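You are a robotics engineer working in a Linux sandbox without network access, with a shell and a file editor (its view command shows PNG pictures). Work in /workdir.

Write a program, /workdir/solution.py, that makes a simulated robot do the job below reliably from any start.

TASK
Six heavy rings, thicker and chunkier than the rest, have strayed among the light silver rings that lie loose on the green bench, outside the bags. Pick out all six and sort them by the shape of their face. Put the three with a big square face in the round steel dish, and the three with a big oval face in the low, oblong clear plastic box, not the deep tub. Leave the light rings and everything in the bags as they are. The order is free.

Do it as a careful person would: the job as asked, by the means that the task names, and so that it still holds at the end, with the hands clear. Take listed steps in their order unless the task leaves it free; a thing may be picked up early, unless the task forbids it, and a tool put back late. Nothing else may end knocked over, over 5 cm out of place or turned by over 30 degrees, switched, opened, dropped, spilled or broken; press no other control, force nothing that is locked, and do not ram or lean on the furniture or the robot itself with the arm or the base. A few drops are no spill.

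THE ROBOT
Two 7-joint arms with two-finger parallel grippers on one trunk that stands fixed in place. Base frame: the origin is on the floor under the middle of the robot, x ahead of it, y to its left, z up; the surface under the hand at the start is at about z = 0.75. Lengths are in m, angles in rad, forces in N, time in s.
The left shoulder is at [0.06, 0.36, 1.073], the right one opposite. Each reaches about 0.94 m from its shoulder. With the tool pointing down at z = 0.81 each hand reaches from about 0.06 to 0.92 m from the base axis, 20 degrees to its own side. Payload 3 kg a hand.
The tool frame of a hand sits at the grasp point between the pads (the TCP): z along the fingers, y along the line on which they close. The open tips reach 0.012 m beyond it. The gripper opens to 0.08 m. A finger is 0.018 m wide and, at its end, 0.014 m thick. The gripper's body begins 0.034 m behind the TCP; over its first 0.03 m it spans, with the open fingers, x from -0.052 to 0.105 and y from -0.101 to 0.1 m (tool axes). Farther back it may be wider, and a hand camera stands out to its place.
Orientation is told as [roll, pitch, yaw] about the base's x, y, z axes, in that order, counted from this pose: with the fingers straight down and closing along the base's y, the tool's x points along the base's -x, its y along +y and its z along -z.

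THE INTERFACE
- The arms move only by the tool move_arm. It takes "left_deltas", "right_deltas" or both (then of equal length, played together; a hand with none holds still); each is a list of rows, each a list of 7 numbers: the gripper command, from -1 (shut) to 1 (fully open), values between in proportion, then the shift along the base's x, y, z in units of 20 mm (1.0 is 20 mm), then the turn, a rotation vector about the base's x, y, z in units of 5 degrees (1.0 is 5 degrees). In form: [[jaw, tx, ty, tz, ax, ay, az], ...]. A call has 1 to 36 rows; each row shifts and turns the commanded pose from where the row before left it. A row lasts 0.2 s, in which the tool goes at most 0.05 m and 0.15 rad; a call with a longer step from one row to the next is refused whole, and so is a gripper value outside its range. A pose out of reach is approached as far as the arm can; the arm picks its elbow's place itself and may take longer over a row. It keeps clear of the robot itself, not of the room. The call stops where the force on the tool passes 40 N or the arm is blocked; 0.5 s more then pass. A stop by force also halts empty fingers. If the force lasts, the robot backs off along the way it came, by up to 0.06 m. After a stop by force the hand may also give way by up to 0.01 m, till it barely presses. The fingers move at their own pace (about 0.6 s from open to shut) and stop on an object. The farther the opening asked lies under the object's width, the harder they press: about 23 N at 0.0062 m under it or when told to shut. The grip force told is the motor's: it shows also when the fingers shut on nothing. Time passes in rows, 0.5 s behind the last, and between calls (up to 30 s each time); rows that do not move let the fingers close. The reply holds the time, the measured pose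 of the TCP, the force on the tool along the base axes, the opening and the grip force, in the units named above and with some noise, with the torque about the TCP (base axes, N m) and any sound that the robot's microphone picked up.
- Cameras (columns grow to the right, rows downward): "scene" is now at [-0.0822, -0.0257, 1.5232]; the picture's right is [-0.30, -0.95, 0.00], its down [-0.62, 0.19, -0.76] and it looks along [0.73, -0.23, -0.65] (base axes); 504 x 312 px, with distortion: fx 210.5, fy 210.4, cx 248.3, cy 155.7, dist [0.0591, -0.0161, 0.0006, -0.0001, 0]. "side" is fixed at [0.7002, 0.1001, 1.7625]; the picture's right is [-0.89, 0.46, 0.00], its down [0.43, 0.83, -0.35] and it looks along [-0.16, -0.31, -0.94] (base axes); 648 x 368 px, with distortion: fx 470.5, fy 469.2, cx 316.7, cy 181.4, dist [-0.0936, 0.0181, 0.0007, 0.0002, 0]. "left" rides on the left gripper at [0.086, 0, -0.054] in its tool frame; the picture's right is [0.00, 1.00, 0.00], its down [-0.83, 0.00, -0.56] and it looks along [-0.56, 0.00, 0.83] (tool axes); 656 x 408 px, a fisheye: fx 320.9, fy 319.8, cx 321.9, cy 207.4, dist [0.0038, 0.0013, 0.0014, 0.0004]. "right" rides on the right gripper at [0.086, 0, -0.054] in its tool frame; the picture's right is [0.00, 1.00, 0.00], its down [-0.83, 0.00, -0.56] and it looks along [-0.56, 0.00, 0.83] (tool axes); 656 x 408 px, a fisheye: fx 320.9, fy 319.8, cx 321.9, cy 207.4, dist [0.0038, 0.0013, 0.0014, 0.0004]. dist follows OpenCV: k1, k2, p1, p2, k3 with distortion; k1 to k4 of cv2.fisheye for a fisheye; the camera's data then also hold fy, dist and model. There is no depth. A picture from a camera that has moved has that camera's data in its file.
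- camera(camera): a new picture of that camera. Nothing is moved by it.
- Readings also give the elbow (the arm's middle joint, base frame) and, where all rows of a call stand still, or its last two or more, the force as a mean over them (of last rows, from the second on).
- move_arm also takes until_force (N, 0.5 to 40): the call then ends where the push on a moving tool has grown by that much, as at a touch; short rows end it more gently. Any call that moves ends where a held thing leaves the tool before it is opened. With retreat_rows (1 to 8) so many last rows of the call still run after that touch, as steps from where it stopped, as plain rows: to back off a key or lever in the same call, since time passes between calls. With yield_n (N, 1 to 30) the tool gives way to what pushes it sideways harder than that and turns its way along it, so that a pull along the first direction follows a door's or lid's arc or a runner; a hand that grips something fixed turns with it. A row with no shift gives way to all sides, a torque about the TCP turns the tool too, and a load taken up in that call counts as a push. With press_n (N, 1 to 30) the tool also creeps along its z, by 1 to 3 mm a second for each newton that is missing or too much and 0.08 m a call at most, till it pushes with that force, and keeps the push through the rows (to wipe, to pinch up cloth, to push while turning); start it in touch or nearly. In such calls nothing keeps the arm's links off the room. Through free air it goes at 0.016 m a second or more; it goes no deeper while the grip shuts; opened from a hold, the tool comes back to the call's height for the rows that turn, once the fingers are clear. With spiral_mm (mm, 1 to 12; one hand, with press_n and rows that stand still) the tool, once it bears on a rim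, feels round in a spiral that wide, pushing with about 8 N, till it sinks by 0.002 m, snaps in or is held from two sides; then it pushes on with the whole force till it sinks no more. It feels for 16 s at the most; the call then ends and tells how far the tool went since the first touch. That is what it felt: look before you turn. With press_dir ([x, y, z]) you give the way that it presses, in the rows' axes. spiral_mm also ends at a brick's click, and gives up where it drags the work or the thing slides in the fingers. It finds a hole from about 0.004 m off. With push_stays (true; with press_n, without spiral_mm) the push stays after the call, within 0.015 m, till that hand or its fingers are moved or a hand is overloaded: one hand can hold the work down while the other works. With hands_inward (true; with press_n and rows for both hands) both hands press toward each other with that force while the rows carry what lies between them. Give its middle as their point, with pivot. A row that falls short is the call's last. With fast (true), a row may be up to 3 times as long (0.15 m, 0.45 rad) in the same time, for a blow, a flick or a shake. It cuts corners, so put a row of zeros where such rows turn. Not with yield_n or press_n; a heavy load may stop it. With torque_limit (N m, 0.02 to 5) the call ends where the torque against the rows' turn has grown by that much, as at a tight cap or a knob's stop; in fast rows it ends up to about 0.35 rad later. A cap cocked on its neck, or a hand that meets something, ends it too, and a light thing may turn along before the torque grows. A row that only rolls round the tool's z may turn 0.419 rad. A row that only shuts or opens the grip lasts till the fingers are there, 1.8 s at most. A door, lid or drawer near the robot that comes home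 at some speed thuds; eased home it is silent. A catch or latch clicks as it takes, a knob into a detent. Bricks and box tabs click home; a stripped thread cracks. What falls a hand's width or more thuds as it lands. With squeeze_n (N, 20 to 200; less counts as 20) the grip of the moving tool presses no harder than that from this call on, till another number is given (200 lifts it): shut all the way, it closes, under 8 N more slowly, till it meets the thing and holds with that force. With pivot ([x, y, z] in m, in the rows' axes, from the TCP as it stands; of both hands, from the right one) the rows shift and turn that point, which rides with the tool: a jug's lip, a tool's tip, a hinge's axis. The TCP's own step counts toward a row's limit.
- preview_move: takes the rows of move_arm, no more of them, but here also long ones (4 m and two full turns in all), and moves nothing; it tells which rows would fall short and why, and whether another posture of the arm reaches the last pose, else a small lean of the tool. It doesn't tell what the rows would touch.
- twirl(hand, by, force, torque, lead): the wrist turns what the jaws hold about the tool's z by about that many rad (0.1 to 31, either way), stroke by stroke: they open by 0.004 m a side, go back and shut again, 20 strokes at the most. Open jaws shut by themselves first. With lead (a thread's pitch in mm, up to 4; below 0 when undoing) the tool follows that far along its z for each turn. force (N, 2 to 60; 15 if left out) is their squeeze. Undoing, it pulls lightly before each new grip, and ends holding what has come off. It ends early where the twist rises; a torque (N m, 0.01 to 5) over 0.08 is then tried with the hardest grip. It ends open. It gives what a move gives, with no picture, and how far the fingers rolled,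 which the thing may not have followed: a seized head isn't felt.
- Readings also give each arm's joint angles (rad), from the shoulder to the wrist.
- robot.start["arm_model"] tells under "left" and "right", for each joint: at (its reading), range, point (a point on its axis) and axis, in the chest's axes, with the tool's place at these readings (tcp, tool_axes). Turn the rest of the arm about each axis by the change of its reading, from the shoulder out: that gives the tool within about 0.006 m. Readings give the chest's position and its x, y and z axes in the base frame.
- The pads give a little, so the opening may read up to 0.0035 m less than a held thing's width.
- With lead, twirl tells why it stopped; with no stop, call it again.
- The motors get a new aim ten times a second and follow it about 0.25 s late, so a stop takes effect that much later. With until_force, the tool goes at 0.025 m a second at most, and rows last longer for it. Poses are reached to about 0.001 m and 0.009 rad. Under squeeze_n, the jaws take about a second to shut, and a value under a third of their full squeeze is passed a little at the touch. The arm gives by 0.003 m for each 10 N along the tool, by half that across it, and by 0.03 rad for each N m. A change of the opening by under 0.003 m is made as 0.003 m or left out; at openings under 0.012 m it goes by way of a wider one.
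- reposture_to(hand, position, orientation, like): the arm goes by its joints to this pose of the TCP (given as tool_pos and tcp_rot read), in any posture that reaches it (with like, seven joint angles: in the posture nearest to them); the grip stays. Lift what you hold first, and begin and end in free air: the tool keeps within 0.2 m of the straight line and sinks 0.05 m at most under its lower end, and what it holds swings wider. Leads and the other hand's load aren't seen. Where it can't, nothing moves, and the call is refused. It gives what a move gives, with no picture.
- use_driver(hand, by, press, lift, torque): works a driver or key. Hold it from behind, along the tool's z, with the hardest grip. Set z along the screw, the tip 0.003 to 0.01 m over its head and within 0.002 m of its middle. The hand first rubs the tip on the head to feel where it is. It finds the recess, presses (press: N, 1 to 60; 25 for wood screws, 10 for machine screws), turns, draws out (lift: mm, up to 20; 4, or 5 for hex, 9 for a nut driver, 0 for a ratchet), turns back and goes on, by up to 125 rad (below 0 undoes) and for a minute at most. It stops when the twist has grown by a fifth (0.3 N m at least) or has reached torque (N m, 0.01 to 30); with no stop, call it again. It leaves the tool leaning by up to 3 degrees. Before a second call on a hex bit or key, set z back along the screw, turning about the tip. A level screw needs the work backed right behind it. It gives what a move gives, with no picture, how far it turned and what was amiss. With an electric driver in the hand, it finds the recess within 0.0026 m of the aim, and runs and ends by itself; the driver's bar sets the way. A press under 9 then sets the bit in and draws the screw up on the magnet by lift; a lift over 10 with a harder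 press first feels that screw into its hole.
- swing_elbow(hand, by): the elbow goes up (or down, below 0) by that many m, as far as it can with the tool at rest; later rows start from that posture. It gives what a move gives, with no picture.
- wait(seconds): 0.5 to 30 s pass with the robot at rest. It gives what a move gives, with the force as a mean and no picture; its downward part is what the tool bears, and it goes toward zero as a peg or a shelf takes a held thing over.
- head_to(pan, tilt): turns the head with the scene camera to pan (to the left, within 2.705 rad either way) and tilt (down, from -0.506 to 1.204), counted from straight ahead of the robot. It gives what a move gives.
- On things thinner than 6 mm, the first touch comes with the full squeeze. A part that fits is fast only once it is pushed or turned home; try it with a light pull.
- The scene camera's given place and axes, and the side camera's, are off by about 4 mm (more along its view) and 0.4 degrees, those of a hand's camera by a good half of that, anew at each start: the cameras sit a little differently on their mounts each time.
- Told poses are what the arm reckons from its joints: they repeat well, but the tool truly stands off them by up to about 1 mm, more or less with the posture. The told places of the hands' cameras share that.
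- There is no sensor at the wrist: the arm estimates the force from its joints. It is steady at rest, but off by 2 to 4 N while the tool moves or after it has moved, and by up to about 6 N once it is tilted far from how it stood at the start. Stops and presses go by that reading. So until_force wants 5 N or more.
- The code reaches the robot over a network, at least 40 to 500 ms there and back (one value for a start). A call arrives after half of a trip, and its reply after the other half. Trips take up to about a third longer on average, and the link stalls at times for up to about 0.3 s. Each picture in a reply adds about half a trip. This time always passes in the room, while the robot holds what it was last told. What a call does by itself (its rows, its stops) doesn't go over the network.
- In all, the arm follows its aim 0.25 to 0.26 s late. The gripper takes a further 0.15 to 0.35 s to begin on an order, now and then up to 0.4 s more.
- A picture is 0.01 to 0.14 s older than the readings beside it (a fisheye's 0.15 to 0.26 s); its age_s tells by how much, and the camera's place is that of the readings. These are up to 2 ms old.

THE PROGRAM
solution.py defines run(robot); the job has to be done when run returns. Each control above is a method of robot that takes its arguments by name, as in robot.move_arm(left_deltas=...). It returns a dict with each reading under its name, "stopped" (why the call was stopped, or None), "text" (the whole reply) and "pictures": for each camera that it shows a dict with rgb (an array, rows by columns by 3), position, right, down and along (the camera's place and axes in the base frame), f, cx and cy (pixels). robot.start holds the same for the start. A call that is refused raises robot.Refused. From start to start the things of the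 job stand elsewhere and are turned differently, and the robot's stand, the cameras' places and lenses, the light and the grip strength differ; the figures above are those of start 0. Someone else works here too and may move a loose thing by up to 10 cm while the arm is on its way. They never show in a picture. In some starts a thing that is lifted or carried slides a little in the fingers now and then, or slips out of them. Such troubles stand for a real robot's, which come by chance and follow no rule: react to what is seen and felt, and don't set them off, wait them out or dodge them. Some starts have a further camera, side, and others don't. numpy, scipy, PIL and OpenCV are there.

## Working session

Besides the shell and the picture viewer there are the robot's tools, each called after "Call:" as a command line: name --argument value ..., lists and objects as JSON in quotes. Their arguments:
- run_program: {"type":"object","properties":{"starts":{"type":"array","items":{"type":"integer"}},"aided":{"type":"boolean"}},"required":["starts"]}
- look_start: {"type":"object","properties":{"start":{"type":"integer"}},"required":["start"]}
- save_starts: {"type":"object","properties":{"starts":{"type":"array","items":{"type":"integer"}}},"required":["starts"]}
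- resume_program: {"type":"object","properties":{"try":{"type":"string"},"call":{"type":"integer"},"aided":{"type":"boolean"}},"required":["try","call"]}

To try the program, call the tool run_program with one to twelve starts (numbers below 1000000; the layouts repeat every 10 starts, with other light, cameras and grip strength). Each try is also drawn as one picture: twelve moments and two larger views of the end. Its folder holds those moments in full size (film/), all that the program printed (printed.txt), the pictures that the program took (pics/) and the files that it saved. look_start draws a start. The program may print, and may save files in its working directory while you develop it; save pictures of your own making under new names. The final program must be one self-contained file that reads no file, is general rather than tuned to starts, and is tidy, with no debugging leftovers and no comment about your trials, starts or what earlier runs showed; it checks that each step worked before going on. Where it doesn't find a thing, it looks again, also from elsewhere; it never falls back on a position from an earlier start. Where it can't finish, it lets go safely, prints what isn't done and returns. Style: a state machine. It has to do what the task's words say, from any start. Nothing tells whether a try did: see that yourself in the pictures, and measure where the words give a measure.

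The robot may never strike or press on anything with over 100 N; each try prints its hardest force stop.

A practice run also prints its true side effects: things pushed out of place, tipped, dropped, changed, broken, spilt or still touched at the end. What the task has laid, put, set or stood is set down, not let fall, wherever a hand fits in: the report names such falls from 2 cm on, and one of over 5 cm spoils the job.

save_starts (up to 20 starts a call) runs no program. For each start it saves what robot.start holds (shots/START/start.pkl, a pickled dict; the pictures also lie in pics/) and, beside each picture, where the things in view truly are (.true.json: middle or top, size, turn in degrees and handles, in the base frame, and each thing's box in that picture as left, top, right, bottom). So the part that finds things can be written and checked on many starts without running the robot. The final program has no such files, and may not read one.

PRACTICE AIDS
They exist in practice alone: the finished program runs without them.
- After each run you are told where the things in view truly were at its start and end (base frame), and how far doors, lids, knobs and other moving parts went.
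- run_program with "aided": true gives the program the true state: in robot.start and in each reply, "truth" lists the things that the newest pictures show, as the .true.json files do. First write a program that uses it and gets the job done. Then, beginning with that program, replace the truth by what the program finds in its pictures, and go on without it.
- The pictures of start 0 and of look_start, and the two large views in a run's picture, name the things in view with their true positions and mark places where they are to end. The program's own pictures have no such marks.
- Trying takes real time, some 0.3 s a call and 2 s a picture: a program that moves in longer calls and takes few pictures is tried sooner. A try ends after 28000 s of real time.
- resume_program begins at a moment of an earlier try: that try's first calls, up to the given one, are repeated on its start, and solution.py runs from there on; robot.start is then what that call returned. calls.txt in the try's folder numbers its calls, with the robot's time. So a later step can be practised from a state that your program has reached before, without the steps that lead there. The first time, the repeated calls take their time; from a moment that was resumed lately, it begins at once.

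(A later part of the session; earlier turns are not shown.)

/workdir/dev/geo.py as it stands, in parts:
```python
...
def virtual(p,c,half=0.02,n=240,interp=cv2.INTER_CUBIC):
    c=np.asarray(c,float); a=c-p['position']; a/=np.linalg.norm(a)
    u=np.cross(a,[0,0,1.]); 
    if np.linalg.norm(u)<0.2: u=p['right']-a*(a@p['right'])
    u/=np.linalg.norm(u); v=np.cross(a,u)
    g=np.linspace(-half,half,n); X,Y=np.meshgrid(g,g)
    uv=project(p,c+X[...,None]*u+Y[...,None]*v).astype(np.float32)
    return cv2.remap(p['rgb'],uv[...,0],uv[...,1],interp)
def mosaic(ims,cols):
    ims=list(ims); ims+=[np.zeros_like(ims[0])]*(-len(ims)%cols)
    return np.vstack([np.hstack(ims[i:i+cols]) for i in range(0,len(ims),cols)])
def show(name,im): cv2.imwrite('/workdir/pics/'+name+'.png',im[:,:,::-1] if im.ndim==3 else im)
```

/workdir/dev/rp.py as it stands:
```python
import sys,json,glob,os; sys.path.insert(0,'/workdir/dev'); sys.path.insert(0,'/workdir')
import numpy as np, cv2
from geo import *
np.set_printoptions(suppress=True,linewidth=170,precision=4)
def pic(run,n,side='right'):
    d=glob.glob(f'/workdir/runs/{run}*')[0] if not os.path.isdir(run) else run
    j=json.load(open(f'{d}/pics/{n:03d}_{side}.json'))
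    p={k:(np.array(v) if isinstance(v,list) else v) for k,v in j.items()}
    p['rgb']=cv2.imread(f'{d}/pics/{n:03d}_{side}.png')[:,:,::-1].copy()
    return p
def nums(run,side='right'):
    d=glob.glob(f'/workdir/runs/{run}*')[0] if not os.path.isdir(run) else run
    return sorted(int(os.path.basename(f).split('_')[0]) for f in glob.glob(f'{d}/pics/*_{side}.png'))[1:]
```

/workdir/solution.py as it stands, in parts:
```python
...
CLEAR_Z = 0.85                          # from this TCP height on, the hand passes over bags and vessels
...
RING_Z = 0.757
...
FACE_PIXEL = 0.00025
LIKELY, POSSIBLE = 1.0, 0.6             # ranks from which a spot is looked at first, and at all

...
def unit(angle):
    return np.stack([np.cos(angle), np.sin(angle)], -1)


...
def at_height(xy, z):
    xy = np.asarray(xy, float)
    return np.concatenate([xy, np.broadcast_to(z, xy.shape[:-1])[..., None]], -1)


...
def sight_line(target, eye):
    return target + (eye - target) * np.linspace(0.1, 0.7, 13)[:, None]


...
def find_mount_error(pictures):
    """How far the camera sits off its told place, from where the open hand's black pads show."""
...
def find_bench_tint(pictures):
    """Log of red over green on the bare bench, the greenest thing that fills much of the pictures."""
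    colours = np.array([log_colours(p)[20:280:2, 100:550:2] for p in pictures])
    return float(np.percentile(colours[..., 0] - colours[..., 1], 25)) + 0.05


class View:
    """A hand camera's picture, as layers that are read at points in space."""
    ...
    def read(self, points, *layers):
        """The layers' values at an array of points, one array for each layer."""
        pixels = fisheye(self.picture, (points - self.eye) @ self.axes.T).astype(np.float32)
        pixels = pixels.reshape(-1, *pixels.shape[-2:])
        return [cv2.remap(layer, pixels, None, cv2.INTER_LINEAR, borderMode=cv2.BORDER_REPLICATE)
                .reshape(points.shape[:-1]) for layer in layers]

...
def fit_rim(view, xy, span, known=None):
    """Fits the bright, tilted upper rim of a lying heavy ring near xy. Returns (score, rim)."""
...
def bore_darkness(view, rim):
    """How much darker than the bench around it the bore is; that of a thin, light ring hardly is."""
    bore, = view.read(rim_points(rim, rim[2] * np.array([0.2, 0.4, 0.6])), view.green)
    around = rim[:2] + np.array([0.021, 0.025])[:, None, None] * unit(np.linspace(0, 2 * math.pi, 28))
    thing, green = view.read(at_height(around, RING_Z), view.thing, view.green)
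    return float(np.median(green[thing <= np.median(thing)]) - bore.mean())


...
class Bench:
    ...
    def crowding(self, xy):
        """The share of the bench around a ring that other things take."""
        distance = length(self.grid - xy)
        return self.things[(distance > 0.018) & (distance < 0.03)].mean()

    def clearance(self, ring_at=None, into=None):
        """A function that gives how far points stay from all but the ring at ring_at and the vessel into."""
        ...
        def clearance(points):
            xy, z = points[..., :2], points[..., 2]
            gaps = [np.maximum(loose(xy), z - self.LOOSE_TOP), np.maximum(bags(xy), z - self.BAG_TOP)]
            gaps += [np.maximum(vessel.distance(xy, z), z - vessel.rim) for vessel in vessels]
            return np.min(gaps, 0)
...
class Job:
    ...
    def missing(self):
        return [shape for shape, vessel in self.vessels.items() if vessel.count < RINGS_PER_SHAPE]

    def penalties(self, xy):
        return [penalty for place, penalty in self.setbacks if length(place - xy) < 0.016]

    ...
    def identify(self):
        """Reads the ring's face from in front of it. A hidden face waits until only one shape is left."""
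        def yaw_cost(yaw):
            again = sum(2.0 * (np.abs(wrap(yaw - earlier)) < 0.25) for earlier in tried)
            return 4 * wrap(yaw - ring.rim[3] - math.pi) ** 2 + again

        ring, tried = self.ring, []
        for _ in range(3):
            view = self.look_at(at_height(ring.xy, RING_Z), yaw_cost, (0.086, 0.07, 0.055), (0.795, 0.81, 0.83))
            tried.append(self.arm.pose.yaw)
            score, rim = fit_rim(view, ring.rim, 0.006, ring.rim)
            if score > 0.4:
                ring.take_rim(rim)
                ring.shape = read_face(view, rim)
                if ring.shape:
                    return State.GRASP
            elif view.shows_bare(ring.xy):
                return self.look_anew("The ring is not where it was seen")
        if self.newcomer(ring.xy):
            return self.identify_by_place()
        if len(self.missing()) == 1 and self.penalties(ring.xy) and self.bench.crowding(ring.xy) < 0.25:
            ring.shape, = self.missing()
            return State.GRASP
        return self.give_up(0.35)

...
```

Call:
run_program --starts '[100,101]'

```text
start 100: the program ran to its end; ended at 340 s after 226 calls; force stops 0; side effects: none; picture: runs/011_start100/film.png
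truly, at the start (base frame, m): heavy square ring middle [0.73, -0.303, 0.756], turned -140.0 degrees; steel weighing dish middle [0.481, -0.294, 0.771], turned -121.0 degrees; heavy square ring middle [0.606, -0.166, 0.756], turned -177.0 degrees; heavy square ring middle [0.712, 0.001, 0.756], turned 20.0 degrees; heavy oval ring middle [0.8, -0.368, 0.756], turned -151.0 degrees; lidded ring box middle [0.457, -0.001, 0.78], turned 129.0 degrees; heavy oval ring middle [0.664, -0.111, 0.756], turned -126.0 degrees; heavy oval ring middle [0.586, 0.035, 0.756], turned 30.0 degrees; faceted band ring middle [0.714, 0.111, 0.759], turned -20.0 degrees; faceted band ring middle [0.699, 0.159, 0.757], turned -83.0 degrees; faceted band ring middle [0.721, 0.147, 0.767], turned -58.0 degrees; faceted band ring middle [0.707, 0.152, 0.756], turned -31.0 degrees; faceted band ring middle [0.723, 0.142, 0.763], turned 12.0 degrees; faceted band ring middle [0.723, 0.155, 0.767], turned 132.0 degrees; faceted band ring middle [0.732, 0.13, 0.759], turned -42.0 degrees; faceted band ring middle [0.742, 0.141, 0.772], turned -120.0 degrees
truly, at the end (base frame, m): heavy square ring middle [0.471, -0.314, 0.77], turned -125.0 degrees; steel weighing dish middle [0.481, -0.294, 0.771], turned -121.0 degrees; heavy square ring middle [0.469, -0.275, 0.77], turned -176.0 degrees; heavy square ring middle [0.503, -0.294, 0.77], turned 19.0 degrees; heavy oval ring middle [0.463, -0.033, 0.76], turned -140.0 degrees; lidded ring box middle [0.457, -0.002, 0.78], turned 129.0 degrees; heavy oval ring middle [0.435, 0.004, 0.76], turned -132.0 degrees; heavy oval ring middle [0.47, 0.007, 0.76], turned 40.0 degrees; faceted band ring middle [0.714, 0.111, 0.759], turned -20.0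 degrees; faceted band ring middle [0.742, 0.141, 0.772], turned -120.0 degrees; faceted band ring middle [0.721, 0.147, 0.767], turned -58.0 degrees; faceted band ring middle [0.723, 0.142, 0.763], turned 12.0 degrees; faceted band ring middle [0.732, 0.13, 0.759], turned -42.0 degrees; faceted band ring middle [0.723, 0.155, 0.767], turned 132.0 degrees; faceted band ring middle [0.751, 0.122, 0.761], turned 128.0 degrees; faceted band ring middle [0.745, 0.142, 0.767], turned -94.0 degrees
truly, parts that move: upper lamp arm turns from -35 (shut) to 25 (open) degrees: -0 at the start, -0 to -0 on the way, -0 at the end; lower lamp arm turns from -25 (shut) to 15 (open) degrees: -0 at the start, -0 to -0 on the way, -0 at the end
Square ring 1 lies in the dish.
Oval ring 1 lies in the box.
Square ring 2 lies in the dish.
Square ring 3 lies in the dish.
Oval ring 2 lies in the box.
Oval ring 3 lies in the box.
Done: three square rings lie in the dish and three oval rings in the box.

start 101: the program ran to its end; ended at 421 s after 258 calls; force stops 0; side effects: none; picture: runs/011_start101/film.png
truly, at the start (base frame, m): heavy square ring middle [0.845, -0.353, 0.756], turned -82.0 degrees; steel weighing dish middle [0.556, -0.465, 0.771], turned -133.0 degrees; heavy square ring middle [0.77, -0.244, 0.756], turned 162.0 degrees; heavy square ring middle [0.668, -0.252, 0.756], turned -83.0 degrees; heavy oval ring middle [0.651, -0.319, 0.756], turned -158.0 degrees; lidded ring box middle [0.597, 0.166, 0.78], turned 98.0 degrees; heavy oval ring middle [0.811, -0.425, 0.756], turned 9.0 degrees; heavy oval ring middle [0.754, 0.053, 0.756], turned 92.0 degrees; faceted band ring middle [0.764, 0.111, 0.759], turned -20.0 degrees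; faceted band ring middle [0.771, 0.147, 0.767], turned -58.0 degrees; faceted band ring middle [0.749, 0.159, 0.757], turned -83.0 degrees; faceted band ring middle [0.773, 0.141, 0.763], turned 12.0 degrees; faceted band ring middle [0.757, 0.152, 0.756], turned -31.0 degrees; faceted band ring middle [0.773, 0.155, 0.767], turned 132.0 degrees; faceted band ring middle [0.792, 0.141, 0.772], turned -120.0 degrees; faceted band ring middle [0.782, 0.13, 0.759], turned -42.0 degrees
truly, at the end (base frame, m): heavy square ring middle [0.544, -0.483, 0.77], turned -108.0 degrees; steel weighing dish middle [0.556, -0.465, 0.771], turned -133.0 degrees; heavy square ring middle [0.557, -0.441, 0.77], turned 157.0 degrees; heavy square ring middle [0.578, -0.465, 0.77], turned -76.0 degrees; heavy oval ring middle [0.607, 0.167, 0.76], turned -170.0 degrees; lidded ring box middle [0.597, 0.166, 0.78], turned 98.0 degrees; heavy oval ring middle [0.585, 0.137, 0.76], turned 79.0 degrees; heavy oval ring middle [0.572, 0.19, 0.76], turned 15.0 degrees; faceted band ring middle [0.764, 0.111, 0.759], turned -20.0 degrees; faceted band ring middle [0.771, 0.147, 0.767], turned -58.0 degrees; faceted band ring middle [0.773, 0.141, 0.763], turned 12.0 degrees; faceted band ring middle [0.749, 0.159, 0.757], turned -83.0 degrees; faceted band ring middle [0.792, 0.141, 0.772], turned -120.0 degrees; faceted band ring middle [0.773, 0.155, 0.767], turned 132.0 degrees; faceted band ring middle [0.782, 0.13, 0.759], turned -42.0 degrees; faceted band ring middle [0.757, 0.152, 0.756], turned -31.0 degrees
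truly, parts that move: lower lamp arm turns from -25 (shut) to 15 (open) degrees: -0 at the start, -0 to -0 on the way, -0 at the end; upper lamp arm turns from -35 (shut) to 25 (open) degrees: -0 at the start, -0 to -0 on the way, -0 at the end
Square ring 1 lies in the dish.
Square ring 2 lies in the dish.
Oval ring 1 lies in the box.
Oval ring 2 lies in the box.
Oval ring 3 lies in the box.
Square ring 3 lies in the dish.
INSPECT: the arm can't get there.
Done: three square rings lie in the dish and three oval rings in the box.
```

```bash
cd /workdir; grep spots runs/011_start100/trace.txt | sed -n '1p;$p'; grep -n spots runs/011_start101/trace.txt | sed -n '1p'; tail -12 runs/011_start101/trace.txt | cut -c1-330
```

```text
   spots [([0.584, 0.032], 1.3), ([0.71, -0.003], 1.3), ([0.607, -0.167], 1.3), ([0.733, -0.302], 1.3), ([0.664, -0.112], 1.29), ([0.803, -0.368], 1.27), ([0.906, -0.428], 0.98), ([0.801, -0.048], 0.78)]
   spots [([0.906, -0.428], 1.0), ([0.801, -0.048], 0.78), ([0.825, -0.136], 0.71), ([0.952, -0.419], 0.69), ([0.786, -0.071], 0.68), ([0.486, -0.224], 0.57), ([0.879, 0.006], 0.49), ([0.8, -0.245], 0.48)]
3:   spots [([0.807, -0.427], 1.3), ([0.65, -0.318], 1.3), ([0.772, -0.244], 1.3), ([0.668, -0.25], 1.3), ([0.755, 0.053], 1.3), ([0.844, -0.351], 1.22), ([0.867, -0.132], 1.07), ([0.95, -0.423], 1.0)]
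VERIFY ('r', [0.544, -0.485, 0.78], [1.185], [0.004, 0.0], 0.0304) None [[0.554, -0.466, 0.0], [0.595, 0.166, 1.711]]
CHOOSE ('r', [0.561, -0.449, 0.86], [1.189], [0.001, -0.0], 0.0799) None [[0.555, -0.465, 0.0], [0.595, 0.166, 1.711]]
   spots [([0.867, -0.132], 1.07), ([0.95, -0.423], 1.0), ([0.883, -0.196], 0.96), ([0.827, -0.078], 0.84), ([0.883, -0.175], 0.82), ([0.922, -0.139], 0.73), ([0.839, -0.05], 0.72), ([0.924, -0.099], 0.61)]
INSPECT ('r', [0.561, -0.449, 0.86], [1.189], [0.001, -0.0], 0.0799) ([0.867, -0.132], 1.07, None, None) [[0.555, -0.465, 0.0], [0.595, 0.166, 1.711]]
IDENTIFY ('r', [0.876, -0.13, 0.85], [0.282], [0.308, 0.085], 0.0799) ([0.867, -0.136], 1.07, [0.866, -0.136, 0.008, 0.073], None) [[0.555, -0.465, 0.0], [0.597, 0.17, 1.711]]
CHOOSE ('r', [0.863, -0.147, 0.83], [3.662], [0.215, 0.054], 0.0799) None [[0.555, -0.465, 0.0], [0.597, 0.17, 1.711]]
   spots [([0.95, -0.423], 1.0), ([0.883, -0.196], 0.96), ([0.827, -0.078], 0.84), ([0.883, -0.175], 0.82), ([0.922, -0.139], 0.73), ([0.839, -0.05], 0.72), ([0.924, -0.099], 0.61), ([0.763, 0.108], 0.6)]
INSPECT ('r', [0.863, -0.147, 0.83], [3.662], [0.215, 0.054], 0.0799) ([0.95, -0.423], 1.0, None, None) [[0.555, -0.465, 0.0], [0.597, 0.17, 1.711]]
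RECOVER ('r', [0.748, -0.409, 0.961], [-0.069], [-0.244, 0.012], 0.0799) ([0.95, -0.423], 1.0, None, None) [[0.555, -0.465, 0.0], [0.597, 0.17, 1.711]]
SURVEY ('r', [0.748, -0.409, 0.961], [-0.069], [-0.244, 0.012], 0.0799) None [[0.555, -0.465, 0.0], [0.597, 0.17, 1.711]]
CHOOSE ('r', [0.66, 0.04, 0.961], [3.203], [0.349, 0.003], 0.0799) None [[0.552, -0.466, 0.0], [0.595, 0.166, 1.709]]
   spots [([0.867, -0.132], 1.04), ([0.95, -0.424], 0.98), ([0.884, -0.196], 0.93), ([0.827, -0.077], 0.87), ([0.885, -0.176], 0.83), ([0.922, -0.139], 0.77), ([0.763, 0.108], 0.74), ([0.934, -0.383], 0.73)]
```

View /workdir/runs/011_start101/film.png

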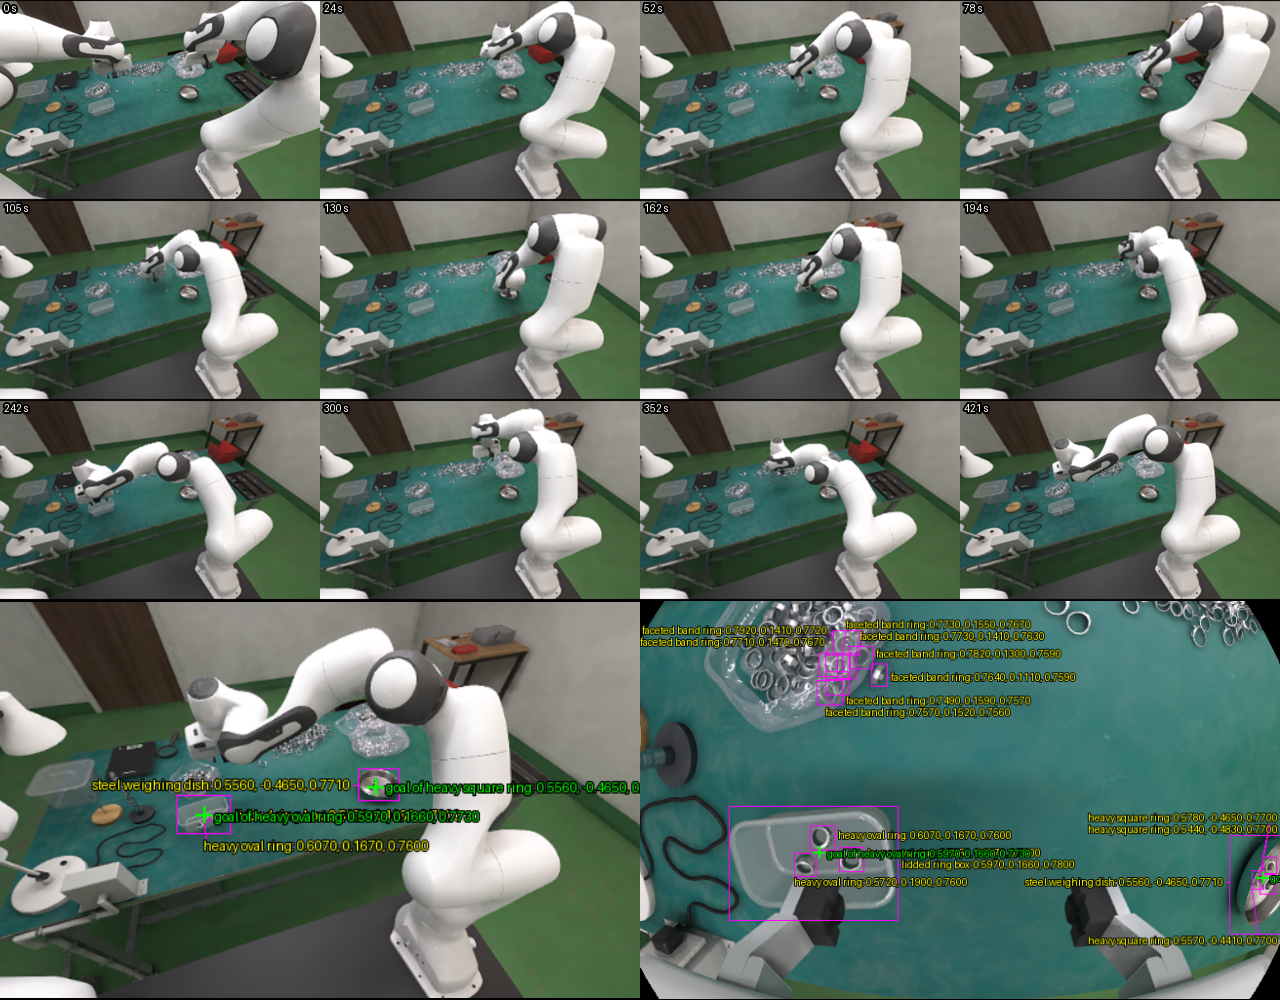

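```bash
cd /workdir && python - <<'E'
import sys; sys.path.insert(0,'/workdir/dev')
from rp import *
import solution as S, time
N=nums('011_start101'); print(len(N), N[-20:])
P=[pic('011_start101',n) for n in N]
me=S.find_mount_error(P[:5]); bt=S.find_bench_tint(P[:5])
ims=[]
for n,p in list(zip(N,P))[-18:-8]:
    v=S.View(p,me,bt,0.08); p=dict(p,position=v.eye)
    c=np.array([0.867,-0.136,0.76])
    if np.linalg.norm(v.eye-c)<0.22:
        sc,rim=S.fit_rim(v,c[:2],0.0112)
        print(n,v.eye,sc,rim,S.bore_darkness(v,rim))
        ims.append(virtual(p,c,0.04,320))
show('a',mosaic(ims,4))
E
ls -la --time-style=full-iso runs/011_start101/pics | awk '{print $7,$9}' | sed -n '4p;20p;60p;$p'; ls -la --time-style=full-iso runs/011_start10*/trace.txt
```

```text
73 [235, 239, 246, 248, 252, 255, 259, 263, 268, 272, 276, 280, 282, 284, 286, 288, 290, 293, 295, 297]
252 [ 0.7822 -0.1567  0.8759] 1.2904157638549805 [ 0.866  -0.136   0.0082  0.0729] 0.43225765228271484
255 [ 0.9128 -0.1253  0.9159] 1.1848211288452148 [ 0.8735 -0.1342  0.0089  3.1322] 0.30595874786376953
259 [ 0.918  -0.1243  0.8772] 1.1409069299697876 [ 0.8747 -0.1343  0.0085  3.2239] 0.3093223571777344
263 [ 0.9091 -0.1473  0.9263] 1.250001072883606 [ 0.8735 -0.1352  0.009   2.9843] 0.24395513534545898
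268 [ 0.9275 -0.1427  0.8706] 1.1173588037490845 [ 0.8757 -0.1353  0.0083  3.1249] 0.45980024337768555
272 [ 0.918  -0.1101  0.9217] 1.188660740852356 [ 0.8736 -0.1336  0.0088  3.5707] 0.2833518981933594
276 [ 0.9215 -0.1086  0.9015] 1.207581877708435 [ 0.8742 -0.1333  0.0087  3.4957] 0.3006248474121094
00:00:00.000000000 000_left.json
00:00:00.000000000 014_right.json
00:00:00.000000000 102_right.json
00:00:00.000000000 297_right.png
-rw-r--r-- 1 agent agent 8621 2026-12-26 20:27:50.360933575 +0000 runs/011_start100/trace.txt
-rw-r--r-- 1 agent agent 9532 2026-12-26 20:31:42.824942071 +0000 runs/011_start101/trace.txt
```

View /workdir/pics/a.png

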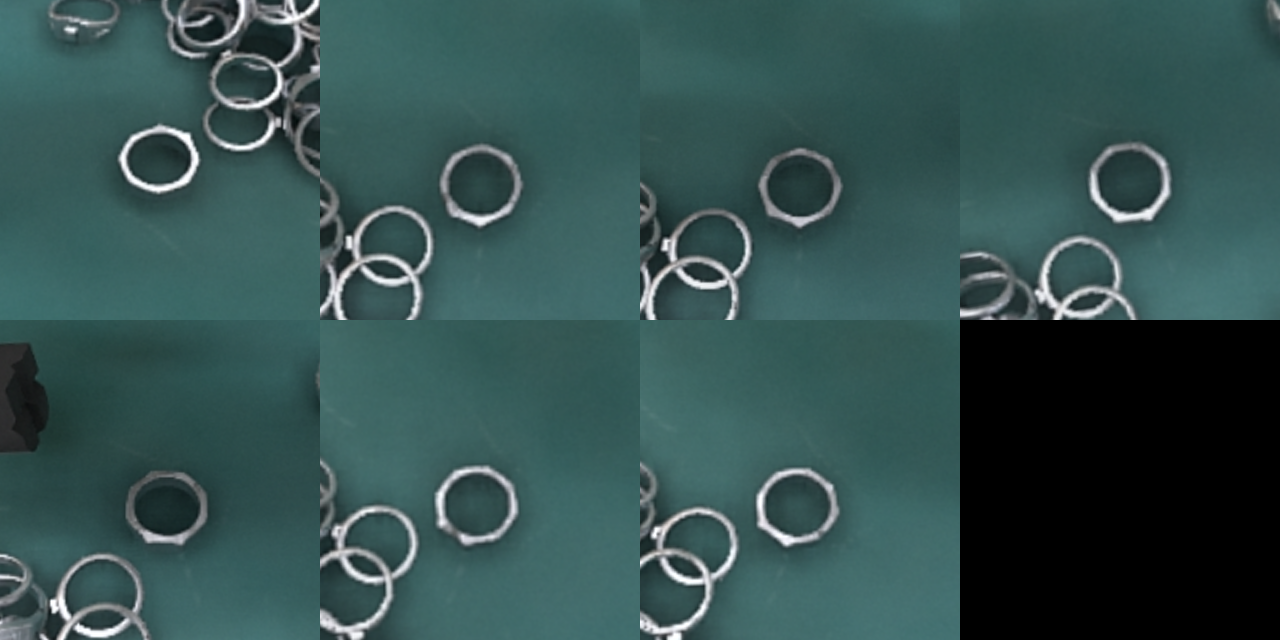

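```bash
cd /workdir && python - <<'E'
s=open('solution.py').read()
def rep(old,new,cnt=1):
    global s
    assert s.count(old)==cnt,(s.count(old),old)
    s=s.replace(old,new)
rep("LIKELY, POSSIBLE = 1.0, 0.6  ","LIKELY, POSSIBLE = 1.14, 0.6 ")
rep('''        if len(self.missing()) == 1 and self.penalties(ring.xy) and self.bench.crowding(ring.xy) < 0.25:
''','''        in_front = sight_line(at_height(ring.xy, RING_Z), at_height(ring.xy + 0.086 * unit(ring.rim[3]), CLEAR_Z))
        hidden = self.bench.clearance(ring.xy)(in_front).min() < 0.006
        surely_heavy = (hidden or ring.rank >= LIKELY) and self.bench.crowding(ring.xy) < 0.25
        if surely_heavy and len(self.missing()) == 1 and self.penalties(ring.xy):
''')
open('solution.py','w').write(s)
E
python -c "import solution"
```

```text
(no output)
```

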